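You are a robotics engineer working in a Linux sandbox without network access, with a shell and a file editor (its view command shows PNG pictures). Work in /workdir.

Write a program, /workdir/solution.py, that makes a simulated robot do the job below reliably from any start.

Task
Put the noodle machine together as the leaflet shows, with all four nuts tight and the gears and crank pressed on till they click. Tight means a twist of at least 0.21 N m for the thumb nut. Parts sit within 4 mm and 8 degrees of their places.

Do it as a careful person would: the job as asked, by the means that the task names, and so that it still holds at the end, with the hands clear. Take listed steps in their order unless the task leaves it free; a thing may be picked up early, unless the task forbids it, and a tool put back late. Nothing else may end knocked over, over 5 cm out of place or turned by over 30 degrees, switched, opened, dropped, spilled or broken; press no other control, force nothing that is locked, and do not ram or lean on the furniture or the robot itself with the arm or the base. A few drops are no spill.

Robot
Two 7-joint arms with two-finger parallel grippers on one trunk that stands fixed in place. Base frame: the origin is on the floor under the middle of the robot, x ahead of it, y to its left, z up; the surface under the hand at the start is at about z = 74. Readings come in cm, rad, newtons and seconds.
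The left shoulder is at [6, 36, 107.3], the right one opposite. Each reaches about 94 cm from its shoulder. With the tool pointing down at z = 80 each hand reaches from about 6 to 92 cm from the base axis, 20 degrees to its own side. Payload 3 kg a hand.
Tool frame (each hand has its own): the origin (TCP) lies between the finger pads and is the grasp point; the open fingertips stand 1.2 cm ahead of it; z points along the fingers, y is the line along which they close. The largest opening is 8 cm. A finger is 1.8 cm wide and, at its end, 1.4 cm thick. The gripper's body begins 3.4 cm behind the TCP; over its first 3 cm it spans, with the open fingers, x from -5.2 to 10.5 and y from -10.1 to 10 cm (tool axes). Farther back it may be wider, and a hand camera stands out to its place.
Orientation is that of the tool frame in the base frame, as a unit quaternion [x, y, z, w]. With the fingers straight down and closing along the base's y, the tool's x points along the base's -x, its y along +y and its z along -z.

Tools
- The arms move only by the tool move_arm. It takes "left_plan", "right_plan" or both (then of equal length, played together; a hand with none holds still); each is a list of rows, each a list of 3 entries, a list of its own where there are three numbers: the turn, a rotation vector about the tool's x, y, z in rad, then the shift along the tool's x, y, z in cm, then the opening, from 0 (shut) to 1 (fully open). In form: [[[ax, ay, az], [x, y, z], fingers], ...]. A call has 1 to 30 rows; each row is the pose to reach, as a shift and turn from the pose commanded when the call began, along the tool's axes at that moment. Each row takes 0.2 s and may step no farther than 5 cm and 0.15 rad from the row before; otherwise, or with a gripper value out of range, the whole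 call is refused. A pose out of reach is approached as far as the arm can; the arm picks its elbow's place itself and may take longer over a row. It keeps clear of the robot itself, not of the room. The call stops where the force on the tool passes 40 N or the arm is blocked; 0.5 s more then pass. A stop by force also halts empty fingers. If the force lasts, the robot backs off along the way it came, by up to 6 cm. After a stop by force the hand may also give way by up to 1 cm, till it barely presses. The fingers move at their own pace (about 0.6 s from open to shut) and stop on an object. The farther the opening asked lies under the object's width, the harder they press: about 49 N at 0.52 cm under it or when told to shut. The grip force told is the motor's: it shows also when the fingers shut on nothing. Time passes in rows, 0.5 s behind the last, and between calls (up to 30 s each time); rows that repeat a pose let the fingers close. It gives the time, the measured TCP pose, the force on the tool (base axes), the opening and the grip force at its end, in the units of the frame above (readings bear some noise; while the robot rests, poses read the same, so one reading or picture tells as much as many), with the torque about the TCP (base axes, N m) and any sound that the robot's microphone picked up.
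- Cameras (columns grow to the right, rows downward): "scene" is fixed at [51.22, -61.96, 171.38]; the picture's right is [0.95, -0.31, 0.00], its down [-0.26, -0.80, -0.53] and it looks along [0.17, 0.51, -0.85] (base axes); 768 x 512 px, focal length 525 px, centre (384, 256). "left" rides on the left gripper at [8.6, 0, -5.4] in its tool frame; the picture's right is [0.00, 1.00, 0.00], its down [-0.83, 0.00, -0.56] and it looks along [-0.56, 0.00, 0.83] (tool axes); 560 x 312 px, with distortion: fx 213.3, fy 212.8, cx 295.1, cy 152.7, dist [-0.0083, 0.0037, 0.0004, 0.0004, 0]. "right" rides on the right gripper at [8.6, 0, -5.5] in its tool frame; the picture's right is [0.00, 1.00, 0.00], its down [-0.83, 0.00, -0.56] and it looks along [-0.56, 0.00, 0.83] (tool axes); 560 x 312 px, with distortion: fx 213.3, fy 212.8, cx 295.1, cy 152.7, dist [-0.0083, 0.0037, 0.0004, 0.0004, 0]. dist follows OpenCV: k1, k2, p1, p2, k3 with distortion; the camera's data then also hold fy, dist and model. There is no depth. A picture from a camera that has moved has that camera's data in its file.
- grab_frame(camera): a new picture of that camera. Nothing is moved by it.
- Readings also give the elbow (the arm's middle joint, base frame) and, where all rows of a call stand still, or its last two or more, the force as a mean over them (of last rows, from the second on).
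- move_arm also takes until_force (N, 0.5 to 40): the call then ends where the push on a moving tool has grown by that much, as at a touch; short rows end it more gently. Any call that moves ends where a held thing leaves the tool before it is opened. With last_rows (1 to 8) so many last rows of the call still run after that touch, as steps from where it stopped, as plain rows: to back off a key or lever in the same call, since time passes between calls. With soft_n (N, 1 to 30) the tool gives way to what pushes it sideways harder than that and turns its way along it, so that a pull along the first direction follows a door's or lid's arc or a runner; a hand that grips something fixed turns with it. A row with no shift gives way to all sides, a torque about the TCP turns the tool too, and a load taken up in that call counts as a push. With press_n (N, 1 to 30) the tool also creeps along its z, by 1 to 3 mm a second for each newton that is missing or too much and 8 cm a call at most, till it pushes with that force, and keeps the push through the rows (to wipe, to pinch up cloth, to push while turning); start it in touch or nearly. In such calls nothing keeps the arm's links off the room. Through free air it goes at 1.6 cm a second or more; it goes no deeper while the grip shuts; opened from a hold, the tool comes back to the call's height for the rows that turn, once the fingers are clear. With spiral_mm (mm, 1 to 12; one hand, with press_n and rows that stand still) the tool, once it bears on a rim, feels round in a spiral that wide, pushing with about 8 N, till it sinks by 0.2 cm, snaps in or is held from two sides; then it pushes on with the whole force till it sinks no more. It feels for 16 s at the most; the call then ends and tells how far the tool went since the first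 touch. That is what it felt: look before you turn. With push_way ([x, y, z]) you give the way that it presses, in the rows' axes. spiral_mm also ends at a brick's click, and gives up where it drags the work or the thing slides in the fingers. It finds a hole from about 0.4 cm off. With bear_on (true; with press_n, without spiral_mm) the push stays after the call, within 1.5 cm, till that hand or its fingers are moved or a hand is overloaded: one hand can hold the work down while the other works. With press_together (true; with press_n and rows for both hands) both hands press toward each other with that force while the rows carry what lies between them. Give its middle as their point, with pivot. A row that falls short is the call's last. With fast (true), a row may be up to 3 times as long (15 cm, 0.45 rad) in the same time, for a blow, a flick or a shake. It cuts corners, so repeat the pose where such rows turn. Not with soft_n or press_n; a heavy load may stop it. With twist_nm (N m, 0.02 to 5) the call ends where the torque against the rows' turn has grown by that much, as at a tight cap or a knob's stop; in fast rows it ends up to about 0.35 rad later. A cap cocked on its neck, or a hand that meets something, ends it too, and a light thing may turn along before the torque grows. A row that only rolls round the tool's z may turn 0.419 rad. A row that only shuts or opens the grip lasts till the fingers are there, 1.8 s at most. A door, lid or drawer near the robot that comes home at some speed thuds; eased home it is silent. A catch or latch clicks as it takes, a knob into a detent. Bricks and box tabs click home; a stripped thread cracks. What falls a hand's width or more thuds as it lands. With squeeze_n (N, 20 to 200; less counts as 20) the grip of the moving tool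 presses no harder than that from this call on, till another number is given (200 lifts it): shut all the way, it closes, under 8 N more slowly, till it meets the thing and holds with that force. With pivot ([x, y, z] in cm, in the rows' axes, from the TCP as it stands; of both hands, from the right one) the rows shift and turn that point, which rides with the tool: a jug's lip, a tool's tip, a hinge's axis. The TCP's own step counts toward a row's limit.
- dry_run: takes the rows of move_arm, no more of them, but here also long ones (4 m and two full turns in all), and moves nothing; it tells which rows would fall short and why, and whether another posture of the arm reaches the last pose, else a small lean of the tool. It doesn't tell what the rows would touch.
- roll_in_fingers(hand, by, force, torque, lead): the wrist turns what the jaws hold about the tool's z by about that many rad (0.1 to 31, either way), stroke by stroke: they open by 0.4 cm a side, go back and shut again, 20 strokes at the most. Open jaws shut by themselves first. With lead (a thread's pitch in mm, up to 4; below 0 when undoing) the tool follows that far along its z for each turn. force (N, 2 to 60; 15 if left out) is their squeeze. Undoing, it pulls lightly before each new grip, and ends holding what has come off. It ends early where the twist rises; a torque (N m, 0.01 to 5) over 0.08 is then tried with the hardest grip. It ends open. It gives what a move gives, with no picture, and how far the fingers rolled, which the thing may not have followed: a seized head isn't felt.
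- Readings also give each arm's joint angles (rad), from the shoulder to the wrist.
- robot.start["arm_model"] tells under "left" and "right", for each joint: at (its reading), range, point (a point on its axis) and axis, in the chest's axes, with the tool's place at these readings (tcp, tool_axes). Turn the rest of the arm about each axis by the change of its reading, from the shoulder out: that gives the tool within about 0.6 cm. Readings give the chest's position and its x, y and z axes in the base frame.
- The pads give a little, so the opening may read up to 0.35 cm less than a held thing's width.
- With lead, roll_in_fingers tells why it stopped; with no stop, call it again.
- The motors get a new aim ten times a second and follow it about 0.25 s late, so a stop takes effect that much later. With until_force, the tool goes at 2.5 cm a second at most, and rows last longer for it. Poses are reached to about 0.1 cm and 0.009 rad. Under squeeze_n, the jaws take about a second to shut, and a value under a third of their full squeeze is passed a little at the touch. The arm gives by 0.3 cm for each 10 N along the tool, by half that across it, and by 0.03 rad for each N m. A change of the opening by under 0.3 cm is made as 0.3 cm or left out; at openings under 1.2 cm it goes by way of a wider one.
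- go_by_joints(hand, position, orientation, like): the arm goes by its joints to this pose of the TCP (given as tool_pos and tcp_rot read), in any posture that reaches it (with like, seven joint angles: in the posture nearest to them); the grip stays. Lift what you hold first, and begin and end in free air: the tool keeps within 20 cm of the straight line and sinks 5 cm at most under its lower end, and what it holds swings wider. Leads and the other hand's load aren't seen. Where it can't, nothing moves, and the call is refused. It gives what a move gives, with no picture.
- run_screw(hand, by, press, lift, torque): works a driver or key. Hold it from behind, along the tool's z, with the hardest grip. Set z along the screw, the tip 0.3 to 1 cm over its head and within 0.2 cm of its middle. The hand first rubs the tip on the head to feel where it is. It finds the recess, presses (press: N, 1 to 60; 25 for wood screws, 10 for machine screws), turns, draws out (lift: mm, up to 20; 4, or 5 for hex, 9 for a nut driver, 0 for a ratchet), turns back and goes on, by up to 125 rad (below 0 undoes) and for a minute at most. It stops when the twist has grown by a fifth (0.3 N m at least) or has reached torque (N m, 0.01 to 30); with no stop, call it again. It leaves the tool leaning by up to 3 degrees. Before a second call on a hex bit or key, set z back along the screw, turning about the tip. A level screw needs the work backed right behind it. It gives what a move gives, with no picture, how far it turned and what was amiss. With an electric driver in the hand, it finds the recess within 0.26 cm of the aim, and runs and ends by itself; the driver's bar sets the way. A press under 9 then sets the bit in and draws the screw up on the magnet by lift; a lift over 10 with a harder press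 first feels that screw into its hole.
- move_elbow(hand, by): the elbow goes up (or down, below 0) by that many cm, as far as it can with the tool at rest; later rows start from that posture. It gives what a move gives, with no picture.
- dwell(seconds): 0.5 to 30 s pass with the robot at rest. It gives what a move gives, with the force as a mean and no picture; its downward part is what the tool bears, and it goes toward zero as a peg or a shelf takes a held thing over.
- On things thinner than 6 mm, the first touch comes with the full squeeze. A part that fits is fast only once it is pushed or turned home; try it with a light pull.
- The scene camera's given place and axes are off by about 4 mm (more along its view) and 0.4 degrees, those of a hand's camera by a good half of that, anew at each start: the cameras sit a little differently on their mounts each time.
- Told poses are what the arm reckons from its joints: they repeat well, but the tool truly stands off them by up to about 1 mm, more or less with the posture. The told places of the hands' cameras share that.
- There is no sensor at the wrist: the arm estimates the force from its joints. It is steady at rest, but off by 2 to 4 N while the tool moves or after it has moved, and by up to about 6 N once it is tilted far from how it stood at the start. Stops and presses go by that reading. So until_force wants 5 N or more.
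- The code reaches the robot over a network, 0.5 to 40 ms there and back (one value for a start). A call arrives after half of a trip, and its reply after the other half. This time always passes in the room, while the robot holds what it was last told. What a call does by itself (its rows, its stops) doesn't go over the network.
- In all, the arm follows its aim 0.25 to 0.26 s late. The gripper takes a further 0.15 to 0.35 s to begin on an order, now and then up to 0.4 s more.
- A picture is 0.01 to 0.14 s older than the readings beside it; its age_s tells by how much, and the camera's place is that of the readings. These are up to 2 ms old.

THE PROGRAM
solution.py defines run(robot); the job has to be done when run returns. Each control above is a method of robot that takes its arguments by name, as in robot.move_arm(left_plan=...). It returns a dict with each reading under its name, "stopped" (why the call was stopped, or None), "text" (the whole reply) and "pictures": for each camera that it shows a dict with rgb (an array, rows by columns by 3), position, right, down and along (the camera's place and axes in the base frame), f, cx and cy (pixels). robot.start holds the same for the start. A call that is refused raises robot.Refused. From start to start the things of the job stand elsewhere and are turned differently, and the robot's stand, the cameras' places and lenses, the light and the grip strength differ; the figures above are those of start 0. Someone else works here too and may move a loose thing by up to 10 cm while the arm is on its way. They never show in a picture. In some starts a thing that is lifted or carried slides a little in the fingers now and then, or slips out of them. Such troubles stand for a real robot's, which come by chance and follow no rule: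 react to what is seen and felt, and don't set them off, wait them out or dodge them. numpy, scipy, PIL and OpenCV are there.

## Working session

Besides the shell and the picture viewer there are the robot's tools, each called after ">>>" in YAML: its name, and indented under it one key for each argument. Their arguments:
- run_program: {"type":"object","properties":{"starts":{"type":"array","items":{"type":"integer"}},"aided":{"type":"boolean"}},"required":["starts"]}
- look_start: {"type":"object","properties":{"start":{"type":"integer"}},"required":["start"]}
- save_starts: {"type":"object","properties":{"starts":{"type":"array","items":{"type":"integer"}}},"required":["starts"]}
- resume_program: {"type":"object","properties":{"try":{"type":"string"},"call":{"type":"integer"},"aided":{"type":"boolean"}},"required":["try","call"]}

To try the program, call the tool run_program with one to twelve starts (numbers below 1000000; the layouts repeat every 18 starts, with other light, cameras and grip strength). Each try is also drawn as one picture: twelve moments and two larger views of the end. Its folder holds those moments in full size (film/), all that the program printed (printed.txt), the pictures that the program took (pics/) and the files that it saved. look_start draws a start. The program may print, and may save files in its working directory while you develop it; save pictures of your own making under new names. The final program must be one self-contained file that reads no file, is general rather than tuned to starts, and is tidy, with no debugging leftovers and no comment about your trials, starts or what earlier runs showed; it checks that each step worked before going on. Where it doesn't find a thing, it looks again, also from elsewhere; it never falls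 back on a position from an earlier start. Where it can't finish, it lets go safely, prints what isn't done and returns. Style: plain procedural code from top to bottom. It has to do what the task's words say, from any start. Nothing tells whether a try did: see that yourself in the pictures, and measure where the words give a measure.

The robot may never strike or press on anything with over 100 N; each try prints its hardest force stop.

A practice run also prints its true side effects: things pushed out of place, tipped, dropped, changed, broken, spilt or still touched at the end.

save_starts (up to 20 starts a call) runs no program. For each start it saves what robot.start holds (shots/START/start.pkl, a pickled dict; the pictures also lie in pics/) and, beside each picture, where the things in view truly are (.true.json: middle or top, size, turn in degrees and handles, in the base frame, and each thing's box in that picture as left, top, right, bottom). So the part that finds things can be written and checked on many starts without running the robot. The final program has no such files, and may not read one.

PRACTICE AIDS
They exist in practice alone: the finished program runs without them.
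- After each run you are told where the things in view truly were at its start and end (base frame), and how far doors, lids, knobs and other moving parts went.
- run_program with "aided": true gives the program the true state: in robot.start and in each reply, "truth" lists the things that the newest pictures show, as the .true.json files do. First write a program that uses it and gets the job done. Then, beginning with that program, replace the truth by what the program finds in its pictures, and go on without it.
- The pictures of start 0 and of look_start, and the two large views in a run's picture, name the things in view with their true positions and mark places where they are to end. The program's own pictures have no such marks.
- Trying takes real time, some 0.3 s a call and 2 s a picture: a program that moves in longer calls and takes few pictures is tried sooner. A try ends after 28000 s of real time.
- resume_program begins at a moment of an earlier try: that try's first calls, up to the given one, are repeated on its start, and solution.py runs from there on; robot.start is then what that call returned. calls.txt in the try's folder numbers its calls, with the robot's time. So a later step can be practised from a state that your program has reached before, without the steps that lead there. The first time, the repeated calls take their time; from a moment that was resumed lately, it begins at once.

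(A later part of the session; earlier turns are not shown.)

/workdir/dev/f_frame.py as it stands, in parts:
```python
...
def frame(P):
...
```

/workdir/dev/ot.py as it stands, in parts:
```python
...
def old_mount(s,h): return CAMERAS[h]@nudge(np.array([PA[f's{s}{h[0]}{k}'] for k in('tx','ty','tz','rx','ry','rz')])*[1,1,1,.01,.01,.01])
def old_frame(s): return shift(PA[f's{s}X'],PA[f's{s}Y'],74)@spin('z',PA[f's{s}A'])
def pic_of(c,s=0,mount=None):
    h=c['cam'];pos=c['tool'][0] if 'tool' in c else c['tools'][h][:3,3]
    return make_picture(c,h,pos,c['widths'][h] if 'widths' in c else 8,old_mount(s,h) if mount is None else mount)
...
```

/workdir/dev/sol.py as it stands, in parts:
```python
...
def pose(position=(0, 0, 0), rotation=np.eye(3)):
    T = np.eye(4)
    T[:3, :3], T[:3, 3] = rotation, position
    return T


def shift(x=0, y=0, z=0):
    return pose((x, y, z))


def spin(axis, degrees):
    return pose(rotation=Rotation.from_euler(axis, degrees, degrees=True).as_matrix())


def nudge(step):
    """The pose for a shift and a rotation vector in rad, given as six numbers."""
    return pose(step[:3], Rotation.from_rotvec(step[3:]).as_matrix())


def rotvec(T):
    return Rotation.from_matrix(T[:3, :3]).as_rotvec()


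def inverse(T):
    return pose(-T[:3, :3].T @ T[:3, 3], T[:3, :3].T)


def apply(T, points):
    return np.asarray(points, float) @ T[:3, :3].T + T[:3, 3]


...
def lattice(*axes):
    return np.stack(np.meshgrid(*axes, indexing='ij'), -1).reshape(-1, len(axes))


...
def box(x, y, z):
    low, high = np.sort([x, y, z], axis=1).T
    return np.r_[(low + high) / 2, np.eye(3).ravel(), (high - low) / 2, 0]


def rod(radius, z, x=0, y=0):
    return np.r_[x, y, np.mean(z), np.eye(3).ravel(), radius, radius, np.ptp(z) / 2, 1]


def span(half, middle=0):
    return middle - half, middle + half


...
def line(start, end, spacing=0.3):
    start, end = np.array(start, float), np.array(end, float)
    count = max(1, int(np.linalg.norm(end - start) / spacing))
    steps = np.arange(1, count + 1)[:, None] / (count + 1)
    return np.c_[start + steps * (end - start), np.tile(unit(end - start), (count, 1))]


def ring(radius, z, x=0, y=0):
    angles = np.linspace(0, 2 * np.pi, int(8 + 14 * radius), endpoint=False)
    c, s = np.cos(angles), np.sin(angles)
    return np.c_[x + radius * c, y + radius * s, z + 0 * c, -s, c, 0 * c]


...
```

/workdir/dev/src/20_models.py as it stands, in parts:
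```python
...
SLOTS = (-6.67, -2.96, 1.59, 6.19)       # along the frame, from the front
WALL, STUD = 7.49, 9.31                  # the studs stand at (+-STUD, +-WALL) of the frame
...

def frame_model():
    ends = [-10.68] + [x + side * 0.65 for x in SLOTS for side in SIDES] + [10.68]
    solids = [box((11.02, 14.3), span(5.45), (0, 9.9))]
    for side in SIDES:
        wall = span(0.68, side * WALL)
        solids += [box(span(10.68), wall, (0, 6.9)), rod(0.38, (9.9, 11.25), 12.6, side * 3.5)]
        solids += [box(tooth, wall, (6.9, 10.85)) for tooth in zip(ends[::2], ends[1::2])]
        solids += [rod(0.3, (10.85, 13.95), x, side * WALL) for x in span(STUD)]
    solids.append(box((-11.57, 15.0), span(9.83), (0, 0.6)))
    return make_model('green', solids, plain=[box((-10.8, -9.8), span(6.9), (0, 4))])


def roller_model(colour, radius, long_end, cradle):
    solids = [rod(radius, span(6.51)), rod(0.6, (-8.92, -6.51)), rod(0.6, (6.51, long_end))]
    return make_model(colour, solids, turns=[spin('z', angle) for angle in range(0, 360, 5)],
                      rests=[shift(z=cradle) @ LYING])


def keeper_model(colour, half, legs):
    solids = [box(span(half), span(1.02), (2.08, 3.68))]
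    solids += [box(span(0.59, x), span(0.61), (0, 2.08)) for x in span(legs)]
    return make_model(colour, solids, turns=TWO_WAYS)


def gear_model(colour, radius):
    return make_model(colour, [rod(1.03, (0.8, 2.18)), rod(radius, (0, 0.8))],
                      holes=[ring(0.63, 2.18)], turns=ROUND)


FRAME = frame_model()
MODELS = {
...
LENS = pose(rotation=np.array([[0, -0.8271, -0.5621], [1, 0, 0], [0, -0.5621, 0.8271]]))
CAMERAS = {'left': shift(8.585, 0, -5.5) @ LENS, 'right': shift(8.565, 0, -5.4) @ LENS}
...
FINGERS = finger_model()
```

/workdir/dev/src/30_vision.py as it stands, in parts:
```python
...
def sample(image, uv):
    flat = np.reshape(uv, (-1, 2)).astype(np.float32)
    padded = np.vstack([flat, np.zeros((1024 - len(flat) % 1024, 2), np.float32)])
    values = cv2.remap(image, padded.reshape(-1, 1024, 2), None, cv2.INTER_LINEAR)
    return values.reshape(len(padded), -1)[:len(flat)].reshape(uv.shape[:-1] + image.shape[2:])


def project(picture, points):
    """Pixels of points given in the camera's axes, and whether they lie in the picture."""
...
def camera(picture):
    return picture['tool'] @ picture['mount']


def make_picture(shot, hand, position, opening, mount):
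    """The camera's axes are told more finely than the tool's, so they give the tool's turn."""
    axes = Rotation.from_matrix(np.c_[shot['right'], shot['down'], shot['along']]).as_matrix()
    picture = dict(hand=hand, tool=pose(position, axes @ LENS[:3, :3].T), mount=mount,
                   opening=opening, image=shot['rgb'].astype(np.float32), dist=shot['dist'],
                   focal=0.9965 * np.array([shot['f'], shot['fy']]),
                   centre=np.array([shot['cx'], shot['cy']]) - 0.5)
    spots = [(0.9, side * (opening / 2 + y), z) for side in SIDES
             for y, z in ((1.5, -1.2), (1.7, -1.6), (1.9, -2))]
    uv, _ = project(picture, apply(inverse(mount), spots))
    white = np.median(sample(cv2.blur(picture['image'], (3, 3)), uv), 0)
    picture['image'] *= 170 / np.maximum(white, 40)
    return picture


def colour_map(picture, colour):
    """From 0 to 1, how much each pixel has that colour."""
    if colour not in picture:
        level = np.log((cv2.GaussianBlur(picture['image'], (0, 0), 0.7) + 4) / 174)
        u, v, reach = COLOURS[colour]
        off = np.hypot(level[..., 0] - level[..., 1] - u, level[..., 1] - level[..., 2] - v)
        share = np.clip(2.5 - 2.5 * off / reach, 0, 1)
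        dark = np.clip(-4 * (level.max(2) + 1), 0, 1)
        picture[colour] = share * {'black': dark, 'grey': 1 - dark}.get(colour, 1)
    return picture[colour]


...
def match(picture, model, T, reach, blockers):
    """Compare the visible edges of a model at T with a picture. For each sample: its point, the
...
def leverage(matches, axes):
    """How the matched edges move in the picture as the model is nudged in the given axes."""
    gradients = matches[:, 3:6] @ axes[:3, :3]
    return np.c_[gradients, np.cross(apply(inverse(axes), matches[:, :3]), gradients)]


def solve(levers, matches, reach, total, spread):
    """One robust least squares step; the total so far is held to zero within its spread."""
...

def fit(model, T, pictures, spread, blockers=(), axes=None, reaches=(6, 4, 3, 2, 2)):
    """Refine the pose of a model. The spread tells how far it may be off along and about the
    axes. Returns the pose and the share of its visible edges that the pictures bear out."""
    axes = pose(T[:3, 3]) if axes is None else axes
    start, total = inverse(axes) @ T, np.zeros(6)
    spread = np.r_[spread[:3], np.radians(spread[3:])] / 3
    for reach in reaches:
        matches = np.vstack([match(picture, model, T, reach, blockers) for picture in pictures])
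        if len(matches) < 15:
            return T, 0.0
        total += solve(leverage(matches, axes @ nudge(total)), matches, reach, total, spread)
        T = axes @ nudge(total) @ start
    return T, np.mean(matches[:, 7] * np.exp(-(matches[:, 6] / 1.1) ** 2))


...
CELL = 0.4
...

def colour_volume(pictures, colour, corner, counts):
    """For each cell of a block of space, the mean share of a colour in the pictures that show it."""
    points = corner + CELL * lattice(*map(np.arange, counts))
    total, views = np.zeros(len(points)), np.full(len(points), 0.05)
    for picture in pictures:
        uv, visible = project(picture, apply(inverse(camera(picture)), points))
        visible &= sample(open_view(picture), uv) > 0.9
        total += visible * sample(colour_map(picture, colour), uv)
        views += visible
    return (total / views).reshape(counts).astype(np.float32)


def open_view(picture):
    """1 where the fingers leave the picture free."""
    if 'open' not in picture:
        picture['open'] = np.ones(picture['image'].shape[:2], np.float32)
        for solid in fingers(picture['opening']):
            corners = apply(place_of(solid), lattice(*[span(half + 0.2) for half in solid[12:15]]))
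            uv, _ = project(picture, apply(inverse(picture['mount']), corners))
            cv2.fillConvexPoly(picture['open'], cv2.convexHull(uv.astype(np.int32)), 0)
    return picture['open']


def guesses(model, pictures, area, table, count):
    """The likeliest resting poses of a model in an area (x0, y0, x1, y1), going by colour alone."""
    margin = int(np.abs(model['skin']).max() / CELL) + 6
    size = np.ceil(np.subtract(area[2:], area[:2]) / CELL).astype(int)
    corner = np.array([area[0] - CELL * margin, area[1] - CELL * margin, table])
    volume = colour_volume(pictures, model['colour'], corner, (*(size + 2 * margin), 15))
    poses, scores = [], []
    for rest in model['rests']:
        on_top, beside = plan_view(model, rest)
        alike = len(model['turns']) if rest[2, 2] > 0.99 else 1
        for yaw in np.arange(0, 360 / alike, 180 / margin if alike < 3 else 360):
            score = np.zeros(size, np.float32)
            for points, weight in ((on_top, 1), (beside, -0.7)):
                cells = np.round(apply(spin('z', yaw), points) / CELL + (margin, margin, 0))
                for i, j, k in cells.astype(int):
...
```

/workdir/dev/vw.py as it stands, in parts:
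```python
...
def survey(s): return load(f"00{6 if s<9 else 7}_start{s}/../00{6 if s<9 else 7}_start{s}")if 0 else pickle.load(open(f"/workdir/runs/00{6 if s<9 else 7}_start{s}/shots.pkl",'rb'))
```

View /workdir/pics/a.png

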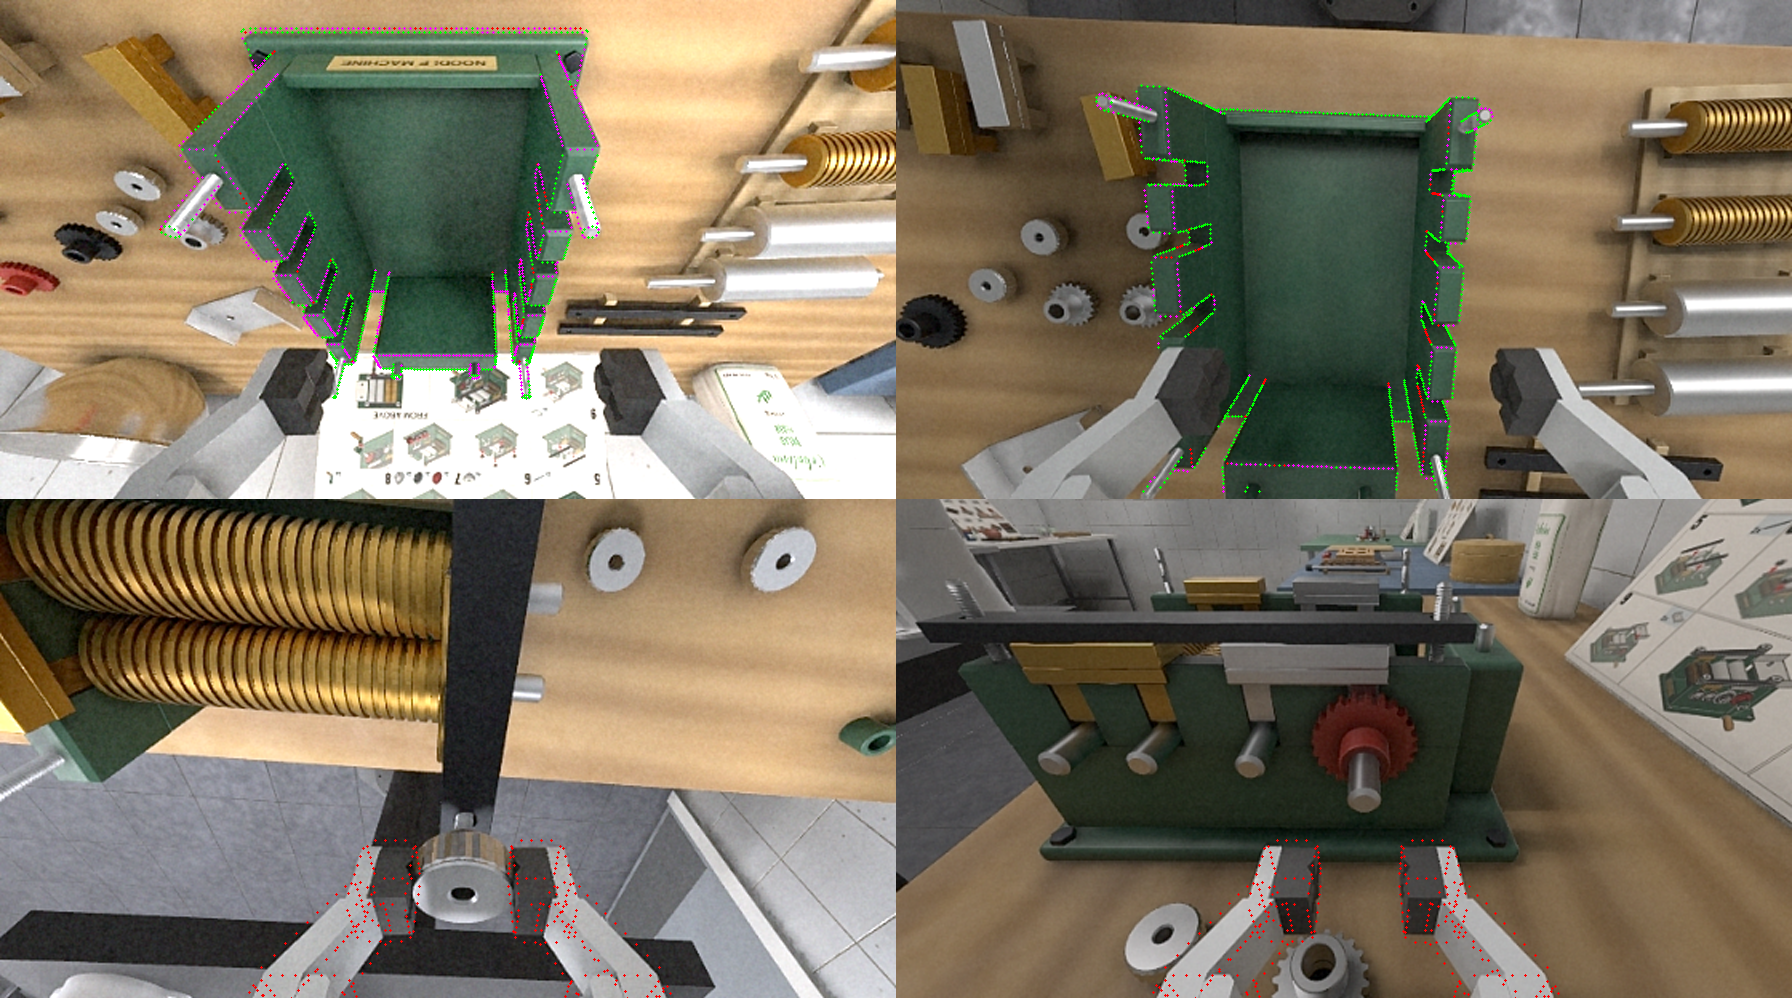

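```bash
cd /workdir/dev && python3 - <<'E'
import re
p='src/20_models.py';s=open(p).read()
a=s.index('def frame_model');b=s.index('def roller_model')
s=s[:a]+'''def frame_model():
    """The frame's corners are chamfered, so only the edges that show true are listed."""
    ends = [-10.68] + [x + side * 0.65 for x in SLOTS for side in SIDES] + [10.68]
    solids = [box((-11.57, 15.0), span(9.83), (0, 0.5)), box((11.02, 14.3), span(5.45), (0, 9.74)),
              box((-10.8, -9.8), span(6.9), (0, 4))]
    lines = [((x, -y, z), (x, y, z)) for x, y, z in
             ((-11.57, 9.8, 0.5), (15.0, 9.8, 0.5), (11.02, 5.45, 9.74), (14.3, 5.45, 9.74))]
    rods = []
    for side in SIDES:
        wall = span(0.68, side * WALL)
        solids.append(box(span(10.68), wall, (0, 6.89)))
        rods += [rod(0.294, (11.1, 13.6), x, side * WALL) for x in span(STUD)]
        rods.append(rod(0.383, (9.74, 11.05), 12.6, side * 3.5))
        solids += [rod(0.294, (10.9, 14), x, side * WALL) for x in span(STUD)]
        solids.append(rod(0.383, (9.74, 11.25), 12.6, side * 3.5))
        lines += [((-11, side * 9.83, 0.5), (14.5, side * 9.83, 0.5)),
                  ((11.02, side * 5.45, 9.74), (14.3, side * 5.45, 9.74))]
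        lines += [((x, side * 8.17, 1.5), (x, side * 8.17, 6.89)) for x in span(10.68)]
        lines += [((x - 0.65, y, 6.89), (x + 0.65, y, 6.89)) for x in SLOTS for y in wall]
        lines += [((x, y, 6.89), (x, y, 10.65)) for x in ends for y in wall]
        for a, b in zip(ends[::2], ends[1::2]):
            solids.append(box((a, b), wall, (6.8, 10.9)))
            lines += [((a + 0.25, y, 10.9), (b - 0.25, y, 10.9)) for y in span(0.57, side * WALL)]
    edges = [line(start, end, 0.45) for start, end in lines]
    edges += [ring(0.385, 11.25, 12.6, y) for y in span(3.5)]
    return dict(colour='green', solids=np.array(solids), edges=np.vstack(edges), rods=rods,
                skin=skin(np.array(solids), 0.4))


'''+s[b:]
open(p,'w').write(s)
p='src/30_vision.py';s=open(p).read()
a=s.index('def make_picture');b=s.index('def colour_map')
s=s[:a]+'''def make_picture(shot, position, opening, lens):
    """The camera's axes are told more finely than the tool's, so they give the tool's turn.
    The lens holds the camera's mount and its white, which its first picture sets."""
    axes = Rotation.from_matrix(np.c_[shot['right'], shot['down'], shot['along']]).as_matrix()
    picture = dict(tool=pose(position, axes @ LENS[:3, :3].T), lens=lens, opening=opening,
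                   image=shot['rgb'].astype(np.float32), dist=shot['dist'],
                   focal=0.9965 * np.array([shot['f'], shot['fy']]),
                   centre=np.array([shot['cx'], shot['cy']]) - 0.5)
    if 'white' not in lens:
        spots = [(0.9, side * (opening / 2 + 1.5 + 0.1 * k), -1.2 - 0.2 * k)
                 for side in SIDES for k in range(5)]
        uv, _ = project(picture, apply(inverse(lens['mount']), spots))
        lens['white'] = np.median(sample(cv2.blur(picture['image'], (3, 3)), uv), 0)
    picture['image'] *= 170 / lens['white']
    return picture


'''+s[b:]
s=s.replace("picture['tool'] @ picture['mount']","picture['tool'] @ picture['lens']['mount']").replace("inverse(picture['mount'])","inverse(picture['lens']['mount'])")
s+='''def guess_frame(pictures, table):
    """Where the frame roughly stands: its wall tops and base are green, the table round it is not."""
    inside = np.vstack([lattice((-9, -4.8, -0.7, 3.9, 9), span(WALL), [10.9]),
                        lattice(span(10, 1.7), np.arange(-9, 10, 3), [0.5]),
                        lattice(np.arange(-10, 15, 3), span(9.2), [0.5]), [(12.6, 0, 9.7)]])
    outside = np.vstack([lattice(np.arange(-10, 15, 3), span(10.6), [0]),
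                         lattice(span(14.1, 1.7), np.arange(-9, 10, 3), [0]),
                         lattice(span(1, 12), span(6.2), [9])])
    weights = np.r_[np.full(len(inside), 1 / len(inside)), np.full(len(outside), -1 / len(outside))]
    best, score = np.array([70.0, 0, 0]), 0
    for reach, step, yaw_reach, yaw_step in ((24, 1.5, 30, 7.5), (2, 0.4, 7.5, 1.5)):
        offsets = np.arange(-reach, reach + 0.1, step)
        places, found = lattice(best[0] + offsets, best[1] + offsets, [table]), []
        for yaw in best[2] + np.arange(-yaw_reach, yaw_reach + 0.1, yaw_step):
            points = places[:, None] + apply(spin('z', yaw), np.vstack([inside, outside]))
            scores = colour_share(pictures, 'green', points.reshape(-1, 3)).reshape(len(places), -1) @ weights
            found.append((scores.max(), *places[scores.argmax(), :2], yaw))
        score, *best = max(found)
    return shift(best[0], best[1], table) @ spin('z', best[2]), score


def calibrate(pictures, frame, table):
    """Fit a camera's mount to the edges of its own fingers and, together with the pose of the
    frame, to the edges of the frame. Returns that pose and how well the pictures bear it out."""
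    lens, total = pictures[0]['lens'], np.zeros(12)
    mount = lens['told']
    spread = np.r_[0.25, 0.25, 0.25, np.radians([0.26] * 3), 1, 1, 0.3, 0.001, 0.001, 0.05]
    for turn, reach in enumerate((10, 8, 6, 4, 8, 6, 5, 4, 3, 2, 2, 1.5, 1.5)):
        T, levers, matches = frame @ nudge(total[6:]), [], []
        for picture in pictures:
            found = match(picture, FINGERS, picture['tool'], reach if turn < 4 else min(reach, 3), ())
            found[:, 7] *= 3 / len(pictures)
            levers.append(np.c_[-leverage(found, camera(picture)), np.zeros((len(found), 6))])
            matches.append(found)
            if turn >= 4:
                found = match(picture, FRAME, T, reach, ())
                levers.append(np.c_[-leverage(found, camera(picture)), leverage(found, T)])
                matches.append(found)
        total += solve(np.vstack(levers), np.vstack(matches), reach, total, spread)
        lens['mount'] = mount @ nudge(total[:6])
    return frame @ nudge(total[6:]), support(np.vstack(matches[1::2]))


'''
s=s.replace('''    return T, np.mean(matches[:, 7] * np.exp(-(matches[:, 6] / 1.1) ** 2))
''','''    return T, support(matches)
''').replace('''def fit(model''','''def support(matches):
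    """The share of the edge samples that the pictures bear out."""
    return np.mean(matches[:, 7] * np.exp(-(matches[:, 6] / 1.1) ** 2)) if len(matches) else 0.0


def fit(model''')
a=s.index('def colour_volume');b=s.index('def open_view')
s=s[:a]+'''def colour_share(pictures, colour, points):
    """For each point, the mean share of a colour in the pictures that show it."""
    total, views = np.zeros(len(points)), np.full(len(points), 0.05)
    for picture in pictures:
        uv, visible = project(picture, apply(inverse(camera(picture)), points))
        visible &= sample(open_view(picture), uv) > 0.9
        total += visible * sample(colour_map(picture, colour), uv)
        views += visible
    return total / views


'''+s[b:]
s=s.replace("""    volume = colour_volume(pictures, model['colour'], corner, (*(size + 2 * margin), 15))
""","""    counts = (*(size + 2 * margin), 15)
    volume = colour_share(pictures, model['colour'], corner + CELL * lattice(*map(np.arange, counts)))
    volume = volume.reshape(counts).astype(np.float32)
""")
open(p,'w').write(s)
p='ot.py';s=open(p).read()
a=s.index('def pic_of');b=s.index('def yaw')
s=s[:a]+'''LENSES={}
def pic_of(c,s=0,lens=None):
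    h=c['cam'];pos=c['tool'][0] if 'tool' in c else c['tools'][h][:3,3]
    if lens is None:
        if (s,h) not in LENSES:
            LENSES[s,h]=dict(mount=old_mount(s,h),told=CAMERAS[h]);pic_of(vw.survey(s)[0 if h=='right' else 9],s)
        lens=LENSES[s,h]
    return make_picture(c,pos,c['widths'][h] if 'widths' in c else 8,lens)
def six(T): return np.r_[T[:3,3],np.degrees(rotvec(T))]
'''+s[b:]
open(p,'w').write(s)
E
cat src/[0-9]*.py > sol.py; cat > t11.py <<'E'
from ot import *
import sys
R=[]
for s in range(18):
    sv=vw.survey(s)
    for h,o in(('right',0),('left',9)):
        t=time.time();lens=dict(mount=CAMERAS[h],told=CAMERAS[h]);pics=[pic_of(c,s,lens) for c in sv[o:o+9]]
        G,sc=guess_frame([pics[0],pics[3]],74);t1=time.time()-t
        F,q=calibrate([pics[i] for i in eval(sys.argv[1])],G,74)
        R.append(np.r_[six(F)-[0,10*(s==10),0,0,0,0],six(inverse(old_mount(s,h))@lens['mount'])])
        if len(sys.argv)>2: print(s,h[0],six(G)[[0,1,5]],round(sc,2),six(F),round(q,2),R[-1][6:],round(t1,1),round(time.time()-t,1))
R=np.array(R);np.set_printoptions(precision=3)
for k in(0,1): print(R[k::2].mean(0),R[k::2].std(0),sep='\n')
E
python3 t11.py "[3,4,5,6,7,8]" v
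```

```text
0 r [68.5 -3.  -1.5] 0.5 [68.59 -3.01 73.99 -0.01  0.    0.1 ] 0.28 [-0.05  0.01 -0.    0.06  0.24 -0.09] 0.6 1.9
0 l [70. -3.  0.] 0.53 [69.65 -3.04 74.01 -0.01  0.02 -0.05] 0.72 [ 0.   -0.01  0.01 -0.05 -0.01  0.02] 0.7 2.0
1 r [70.5 -2.6  0. ] 0.5 [69.63 -3.01 74.04  0.01 -0.01 -0.11] 0.77 [ 0.01 -0.01 -0.   -0.03 -0.    0.04] 0.6 2.0
1 l [69.6 -3.4  1.5] 0.54 [69.69 -3.03 74.08  0.01 -0.07 -0.08] 0.73 [ 0.   -0.02  0.   -0.14 -0.03  0.01] 0.6 1.8
2 r [70.5 -3.   1.5] 0.46 [69.68 -3.05 74.06  0.03 -0.04 -0.09] 0.78 [ 0.   -0.02  0.01 -0.14 -0.01  0.  ] 0.6 2.0
2 l [70.  -3.4 -1.5] 0.52 [69.56 -3.02 74.08  0.02  0.05 -0.02] 0.68 [-0.01  0.   -0.02  0.03  0.03 -0.04] 0.6 2.0
3 r [70.  -2.6  1.5] 0.51 [69.57 -2.92 74.04  0.    0.    0.01] 0.76 [-0.03 -0.   -0.01 -0.02  0.13 -0.07] 0.6 2.0
3 l [70.1 -3.   1.5] 0.53 [69.58 -3.02 73.98  0.    0.02 -0.15] 0.7 [ 0.01  0.    0.01 -0.01 -0.05  0.05] 0.5 1.9
4 r [70.5 -2.6  1.5] 0.48 [69.65 -3.09 74.07 -0.05 -0.02 -0.13] 0.62 [ 0.02 -0.   -0.01 -0.04 -0.13  0.01] 0.5 1.8
4 l [68.5 -3.   0. ] 0.55 [68.92 -2.96 74.02 -0.06 -0.01 -0.1 ] 0.29 [-0.01 -0.02  0.01 -0.14  0.04 -0.01] 0.5 1.9
5 r [68.5 -3.   0. ] 0.5 [68.68 -3.07 73.97 -0.    0.01 -0.08] 0.25 [ 0.    0.01  0.    0.06 -0.03 -0.02] 0.7 2.1
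5 l [68.8 -3.   0. ] 0.57 [69.62 -2.99 74.04  0.03  0.02 -0.09] 0.73 [-0.02 -0.   -0.   -0.05  0.09  0.01] 0.5 1.6
6 r [68.1 -3.   0. ] 0.52 [68.36 -3.   73.99  0.01  0.01 -0.06] 0.28 [-0.01  0.01 -0.    0.03  0.03 -0.04] 0.5 1.7
6 l [70.  -3.4  0. ] 0.51 [69.61 -3.02 74.04  0.02  0.03 -0.05] 0.75 [ 0.   -0.   -0.   -0.01 -0.01  0.01] 0.7 2.0
7 r [70.  -2.6  0. ] 0.52 [69.59 -3.08 73.96 -0.03  0.01 -0.07] 0.75 [-0.    0.01  0.    0.06  0.01 -0.03] 0.6 1.8
7 l [70.  -3.4  0. ] 0.52 [69.64 -3.05 74.02 -0.01 -0.06 -0.11] 0.69 [-0.   -0.01  0.01 -0.11  0.02  0.01] 0.5 1.8
8 r [70.  -2.3  0. ] 0.48 [69.44 -2.78 74.49  0.04 -0.06 -0.65] 0.58 [ 0.32 -0.11 -0.49 -0.18 -0.12  0.54] 0.5 1.8
8 l [70.1 -3.  -1.5] 0.54 [69.58 -3.07 74.06  0.01  0.02 -0.09] 0.64 [ 0.01 -0.01 -0.   -0.05 -0.05  0.01] 0.5 1.8
9 r [70.4 -2.6  0. ] 0.54 [69.65 -3.04 73.99  0.03 -0.02 -0.13] 0.75 [-0.   -0.01  0.01 -0.05 -0.   -0.01] 0.6 1.9
9 l [70.1 -3.4 -3. ] 0.54 [69.57 -3.02 74.    0.02  0.04 -0.12] 0.7 [-0.01  0.   -0.    0.04  0.04 -0.01] 0.6 1.8
10 r [69.2  6.5  1.5] 0.46 [69.68  6.92 73.91 -0.05 -0.07  0.01] 0.7 [ 0.03 -0.    0.04 -0.02 -0.07  0.11] 0.6 1.9
10 l [70.8  7.1  0. ] 0.56 [69.98  6.87 73.97 -0.02  0.01  0.07] 0.46 [ 0.01  0.   -0.    0.04 -0.04  0.  ] 0.7 2.0
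11 r [68.5 -3.   0. ] 0.47 [68.61 -2.99 74.   -0.   -0.02  0.02] 0.26 [-0.03 -0.   -0.    0.01  0.1  -0.08] 0.7 2.0
11 l [70.4 -3.4  0. ] 0.52 [69.69 -2.93 74.04  0.01 -0.04 -0.06] 0.68 [-0.   -0.01  0.01 -0.12  0.04  0.04] 0.6 1.8
12 r [70.4 -2.2  1.5] 0.5 [69.96 -2.77 73.59 -0.03 -0.01 -0.06] 0.3 [-0.03  0.06 -0.05  0.42  0.14 -0.09] 0.6 1.9
12 l [68.9 -3.   0. ] 0.55 [69.56 -3.08 73.96 -0.02  0.04 -0.06] 0.72 [ 0.02  0.01  0.01  0.08 -0.1   0.02] 0.6 1.8
13 r [68.9 -3.4  0. ] 0.53 [69.63 -3.05 73.99 -0.01  0.03 -0.11] 0.66 [ 0.01  0.    0.01  0.02 -0.04  0.01] 0.6 1.9
13 l [68.9 -3.4  0. ] 0.58 [69.6  -3.01 73.98  0.01  0.03 -0.09] 0.73 [-0.01  0.01  0.    0.05  0.05  0.01] 0.7 1.9
14 r [70.5 -2.6  0. ] 0.52 [69.6  -3.01 74.    0.04  0.06 -0.15] 0.76 [-0.   -0.    0.01 -0.02  0.03  0.03] 0.5 1.8
14 l [69.7 -3.4 -1.5] 0.52 [69.56 -3.02 73.98  0.04  0.06 -0.08] 0.74 [-0.02  0.01 -0.    0.07  0.07 -0.03] 0.6 1.9
15 r [68.1 -3.   0. ] 0.51 [68.3  -3.03 73.97 -0.    0.03 -0.09] 0.27 [-0.01  0.01  0.    0.06  0.02 -0.05] 0.7 2.0
15 l [70.  -3.4  0. ] 0.53 [69.57 -3.   73.95  0.    0.06 -0.06] 0.77 [-0.02  0.01  0.01  0.07  0.08 -0.01] 0.6 1.8
16 r [70.5 -2.6  1.5] 0.48 [69.97 -2.79 73.87 -0.08  0.06  0.03] 0.38 [ 0.31 -0.22 -0.35 -0.24 -0.49 -0.16] 0.6 2.0
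16 l [70.4 -3.8 -1.5] 0.51 [70.01 -3.7  73.09 -0.02 -0.02 -2.07] 0.21 [-0.12  0.14 -0.06  0.93  0.54 -0.19] 0.7 1.9
17 r [70.5 -2.6  0. ] 0.51 [69.65 -2.95 73.89  0.   -0.04 -0.09] 0.48 [-0.03  0.05 -0.02  0.31  0.13 -0.08] 0.6 1.8
17 l [68.8 -3.   0. ] 0.57 [69.61 -3.01 73.99 -0.    0.03  0.01] 0.68 [-0.02  0.01  0.01  0.02  0.06 -0.02] 0.5 1.7
[69.347 -2.984 73.991 -0.004 -0.004 -0.091  0.029 -0.011 -0.047  0.014 -0.003  0.001]
[0.539 0.102 0.16  0.031 0.034 0.151 0.104 0.06  0.134 0.149 0.149 0.144]
[69.61  -3.061 73.959  0.002  0.012 -0.178 -0.01   0.007 -0.001  0.036  0.043 -0.006]
[0.211 0.161 0.215 0.021 0.038 0.462 0.029 0.035 0.017 0.227 0.131 0.05 ]
```

```bash
cd /workdir/dev && python3 - <<'E'
p='src/30_vision.py';s=open(p).read()
a=s.index('def guess_frame')
s=s[:a]+'''def best_place(pictures, colour, points, weights, around, reach, step, yaws):
    """The place and yaw near a pose where the weighted points gather most of a colour."""
    offsets, found = np.arange(-reach, reach + 0.1, step), []
    places = around[:3, 3] + lattice(offsets, offsets, [0])
    for yaw in yaws:
        turned = spin('z', yaw) @ pose(rotation=around[:3, :3])
        shares = colour_share(pictures, colour, (places[:, None] + apply(turned, points)).reshape(-1, 3))
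        scores = shares.reshape(len(places), -1) @ weights
        found.append((scores.max(), pose(places[scores.argmax()]) @ turned))
    return max(found, key=lambda entry: entry[0])[1]


def guess_frame(pictures, around):
    """Where the frame roughly stands: first by its green patch, then by the rim of that patch."""
    inside = lattice(np.arange(-10, 15, 3), np.arange(-9, 10, 3), [0.5])
    outside = np.vstack([lattice(np.arange(-10, 15, 3), span(11), [0]),
                         lattice(span(14.5, 1.7), np.arange(-9, 10, 3), [0])])
    weights = np.r_[np.full(len(inside), 1 / len(inside)), np.full(len(outside), -1 / len(outside))]
    T = best_place(pictures, 'green', np.vstack([inside, outside]), weights, around,
                   24, 1.5, np.arange(-30, 31, 7.5))
    for picture in pictures:
        green = cv2.GaussianBlur(colour_map(picture, 'green'), (0, 0), 1.5)
        picture['rim'] = np.hypot(*np.gradient(green))
    edges = FRAME['edges'][::4, :3]
    for reach, step, yaws in ((4, 0.5, np.arange(-12, 13, 3)), (0.6, 0.15, np.arange(-3, 4))):
        T = best_place(pictures, 'rim', edges, np.ones(len(edges)), T, reach, step, yaws)
    return T


def calibrate(pictures, frame):
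    """Fit a camera's mount to the edges of its own fingers and, together with the pose of the
    frame, to the edges of the frame. Returns that pose and how well the pictures bear it out."""
    lens, total = pictures[0]['lens'], np.zeros(12)
    spread = np.r_[0.25, 0.25, 0.25, np.radians([0.26] * 3), 1, 1, 0.3, 0.001, 0.001, 0.05]
    still = dict(pictures[0], image=np.mean([picture['image'] for picture in pictures], 0))
    for reach in (4, 3, 3, 2, 2, 1.5, 1.5):
        T = frame @ nudge(total[6:])
        matches = [match(still, FINGERS, still['tool'], reach, ()) * ([1] * 7 + [3])]
        levers = [np.c_[-leverage(matches[0], camera(still)), np.zeros((len(matches[0]), 6))]]
        for picture in pictures:
            matches.append(match(picture, FRAME, T, reach, ()))
            levers.append(np.c_[-leverage(matches[-1], camera(picture)), leverage(matches[-1], T)])
        step = solve(np.vstack(levers), np.vstack(matches), reach, total, spread)
        lens['mount'], total = lens['mount'] @ nudge(step[:6]), total + step
    return frame @ nudge(total[6:]), support(np.vstack(matches[1:]))


def find_mount(pictures):
    """A first estimate of a camera's mount, from its fingers in the mean of its pictures."""
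    still = dict(pictures[0], image=np.mean([picture['image'] for picture in pictures], 0))
    fits = [fit(FINGERS, still['tool'] @ pose(offset), [still], (1, 1, 1, 0.3, 0.3, 0.3),
                axes=camera(still)) for offset in lattice(*[(-0.3, 0, 0.3)] * 3)]
    return inverse(max(fits, key=lambda entry: entry[1])[0]) @ camera(still)


'''
open(p,'w').write(s)
E
cat src/[0-9]*.py > sol.py; cat > t11.py <<'E'
from ot import *
import sys
R=[]
for s in range(18):
    sv=vw.survey(s)
    for h,o in(('right',0),('left',9)):
        t=time.time();lens=dict(mount=CAMERAS[h],told=CAMERAS[h]);pics=[pic_of(c,s,lens) for c in sv[o:o+9]]
        lens['mount']=find_mount(pics[:4]);m0=six(inverse(old_mount(s,h))@lens['mount'])
        G=guess_frame([pics[0],pics[3]],shift(70,0,74));t1=time.time()-t
        F,q=calibrate([pics[i] for i in eval(sys.argv[1])],G)
        R.append(np.r_[six(F)-[0,10*(s==10),0,0,0,0],six(inverse(old_mount(s,h))@lens['mount'])])
        if len(sys.argv)>2: print(s,h[0],m0[:3],six(G)[[0,1,5]],six(F)[[0,1,2,5]],round(q,2),R[-1][6:],round(t1,1),round(time.time()-t,1))
R=np.array(R);np.set_printoptions(precision=3)
for k in(0,1): print(R[k::2].mean(0),R[k::2].std(0),sep='\n')
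E
python3 t11.py "[0,1,2,3,4,5,6,7,8]" v
```

```text
0 r [-0.01 -0.01  0.  ] [69.8 -3.   0. ] [69.58 -3.01 74.    0.04] 0.73 [-0.01  0.01 -0.01  0.07  0.06 -0.04] 1.5 2.7
0 l [-0.05  0.03 -0.01] [69.8 -3.   0. ] [69.64 -3.05 74.01 -0.1 ] 0.69 [ 0.01  0.    0.01 -0.02 -0.01  0.08] 1.6 2.7
1 r [ 0.02 -0.04  0.01] [69.7 -3.  -1. ] [69.63 -3.   74.03 -0.03] 0.77 [-0.01 -0.   -0.    0.    0.05 -0.02] 1.5 2.5
1 l [-0.01 -0.05  0.01] [70.   -3.15 -1.  ] [69.69 -3.03 74.07 -0.03] 0.71 [ 0.   -0.02  0.   -0.13 -0.04 -0.04] 1.4 2.4
2 r [ 0.06 -0.01  0.  ] [69.85 -3.15  0.  ] [69.68 -3.04 74.05 -0.05] 0.78 [-0.01 -0.01  0.01 -0.11  0.02 -0.01] 1.7 2.8
2 l [-0.01 -0.   -0.02] [69.5 -3.2  2. ] [69.57 -3.02 74.07 -0.05] 0.66 [-0.    0.   -0.02  0.03  0.02 -0.02] 1.5 2.6
3 r [-0.    0.03 -0.02] [69.5 -3.  -1. ] [69.57 -2.91 74.02  0.06] 0.77 [-0.04  0.01 -0.    0.02  0.15 -0.11] 1.5 2.5
3 l [-0.    0.03 -0.  ] [69.5  -3.15  1.  ] [69.59 -3.02 73.97 -0.08] 0.68 [ 0.01  0.    0.01 -0.01 -0.06 -0.03] 1.6 2.7
4 r [-0.01  0.01 -0.02] [69.85 -3.    0.  ] [69.65 -3.08 74.05 -0.02] 0.73 [-0.   -0.   -0.01 -0.03 -0.05 -0.06] 1.5 2.5
4 l [-0.01  0.03 -0.01] [69.35 -3.    2.  ] [69.64 -2.96 73.97  0.05] 0.66 [-0.03  0.01  0.    0.04  0.13 -0.09] 1.4 2.4
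5 r [ 0.   -0.01  0.01] [69.85 -3.15  0.  ] [69.61 -3.07 73.97 -0.11] 0.73 [ 0.01  0.01  0.    0.03 -0.02  0.02] 1.5 2.5
5 l [-0.02 -0.   -0.01] [69.5 -3.2  2. ] [69.62 -3.   74.02 -0.06] 0.71 [-0.02  0.    0.   -0.02  0.1  -0.02] 1.3 2.4
6 r [ 0.    0.01 -0.01] [69.8  -3.15  0.  ] [69.65 -2.99 74.01 -0.02] 0.72 [-0.01  0.    0.   -0.02  0.03 -0.02] 1.4 2.3
6 l [-0.02  0.02 -0.02] [69.65 -3.    0.  ] [69.61 -3.02 74.03 -0.05] 0.72 [ 0.   -0.   -0.   -0.02 -0.03  0.  ] 1.2 2.2
7 r [0.01 0.01 0.  ] [69.5  -3.15 -1.5 ] [69.58 -3.08 73.95 -0.12] 0.76 [ 0.01  0.01  0.    0.08 -0.03  0.01] 1.3 2.5
7 l [ 0.04 -0.01  0.  ] [69.8  -3.35  0.  ] [69.64 -3.04 74.02 -0.07] 0.66 [-0.02 -0.01  0.01 -0.08  0.06 -0.01] 1.6 2.7
8 r [-0.02 -0.01 -0.  ] [69.65 -3.    0.  ] [69.62 -3.02 74.01 -0.06] 0.79 [-0.01 -0.    0.01 -0.04  0.06 -0.02] 1.5 2.5
8 l [-0.03  0.01 -0.01] [69.5 -3.2  2. ] [69.58 -3.07 74.05 -0.1 ] 0.61 [ 0.01 -0.   -0.   -0.04 -0.05  0.  ] 1.4 2.4
9 r [-0.02 -0.    0.  ] [69.7 -3.  -1. ] [69.66 -3.04 73.98 -0.02] 0.75 [-0.02  0.    0.01 -0.03  0.05 -0.1 ] 1.5 2.6
9 l [ 0.02  0.02 -0.01] [69.35 -3.3   2.  ] [69.57 -3.02 74.   -0.05] 0.67 [-0.02  0.01 -0.    0.06  0.08 -0.07] 1.3 2.3
10 r [ 0.04 -0.02  0.04] [69.7  7.  -1. ] [69.69  6.92 73.91 -0.05] 0.68 [ 0.04 -0.    0.04 -0.02 -0.06  0.17] 1.5 2.5
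10 l [-0. -0. -0.] [69.8  6.8  0. ] [69.63  6.83 73.99 -0.11] 0.74 [ 0.05  0.    0.    0.02 -0.21  0.17] 1.5 2.4
11 r [-0.02  0.02 -0.02] [69.65 -3.    0.  ] [69.63 -3.   74.01 -0.  ] 0.73 [ 0.   -0.   -0.   -0.02 -0.03 -0.01] 1.5 2.6
11 l [ 0.01 -0.03  0.01] [69.85 -3.    0.  ] [69.69 -2.93 74.03  0.05] 0.65 [-0.02 -0.01  0.01 -0.1   0.07 -0.06] 1.4 2.4
12 r [-0.12  0.   -0.01] [69.5  -2.85 -1.  ] [69.62 -2.94 74.08  0.13] 0.68 [-0.02 -0.01 -0.   -0.08  0.1  -0.08] 1.6 2.8
12 l [0.04 0.02 0.01] [69.5  -3.35  2.  ] [69.56 -3.07 73.96 -0.04] 0.69 [ 0.01  0.02  0.01  0.1  -0.07  0.01] 1.5 2.6
13 r [-0.02 -0.03  0.02] [69.7 -3.  -2. ] [69.64 -3.05 73.98 -0.02] 0.67 [-0.01  0.02  0.01  0.05 -0.   -0.07] 1.5 2.7
13 l [-0.02  0.02 -0.01] [69.5 -3.   1.5] [69.6  -3.01 73.97 -0.07] 0.7 [-0.01  0.01  0.    0.05  0.03 -0.03] 1.4 2.4
14 r [-0.01 -0.01  0.01] [69.8 -3.   0. ] [69.61 -3.01 74.   -0.05] 0.77 [-0.02 -0.    0.01 -0.02  0.08 -0.05] 1.4 2.4
14 l [ 0.01 -0.    0.01] [69.5  -3.15  1.  ] [69.56 -3.02 73.97 -0.07] 0.71 [-0.02  0.01  0.    0.08  0.07 -0.05] 1.3 2.2
15 r [-0.02 -0.01  0.01] [69.8 -3.   0. ] [69.58 -3.02 73.98 -0.02] 0.72 [-0.01  0.01  0.    0.04  0.02 -0.06] 1.3 2.3
15 l [-0.04  0.03 -0.01] [69.35 -2.85  2.  ] [69.57 -2.99 73.94 -0.02] 0.75 [-0.02  0.01  0.01  0.09  0.11 -0.05] 1.2 2.3
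16 r [ 0.01 -0.02  0.01] [69.7  -3.15 -1.  ] [69.65 -3.02 73.99  0.01] 0.78 [-0.01  0.01  0.    0.02  0.05 -0.04] 1.3 2.3
16 l [ 0.02  0.04 -0.01] [69.5  -3.35  2.  ] [69.64 -3.   73.97 -0.02] 0.62 [-0.02  0.01  0.01  0.05  0.07 -0.  ] 1.3 2.0
17 r [ 0.02  0.01 -0.  ] [69.65 -3.    0.  ] [69.59 -3.01 73.99 -0.02] 0.76 [-0.    0.01 -0.    0.04  0.01  0.01] 1.3 2.4
17 l [-0.03 -0.01  0.02] [69.65 -3.15  2.  ] [69.61 -3.02 73.97 -0.01] 0.65 [-0.01  0.01  0.01  0.03  0.03 -0.01] 1.6 2.7
[69.624 -3.019 74.001  0.031 -0.015 -0.02  -0.007  0.003  0.004 -0.001  0.028 -0.027]
[0.034 0.044 0.038 0.03  0.039 0.055 0.015 0.007 0.01  0.049 0.053 0.059]
[69.612 -3.025 74.001  0.002  0.004 -0.046 -0.005  0.004  0.004  0.008  0.017 -0.012]
[0.041 0.049 0.038 0.023 0.037 0.042 0.019 0.009 0.008 0.064 0.081 0.058]
```

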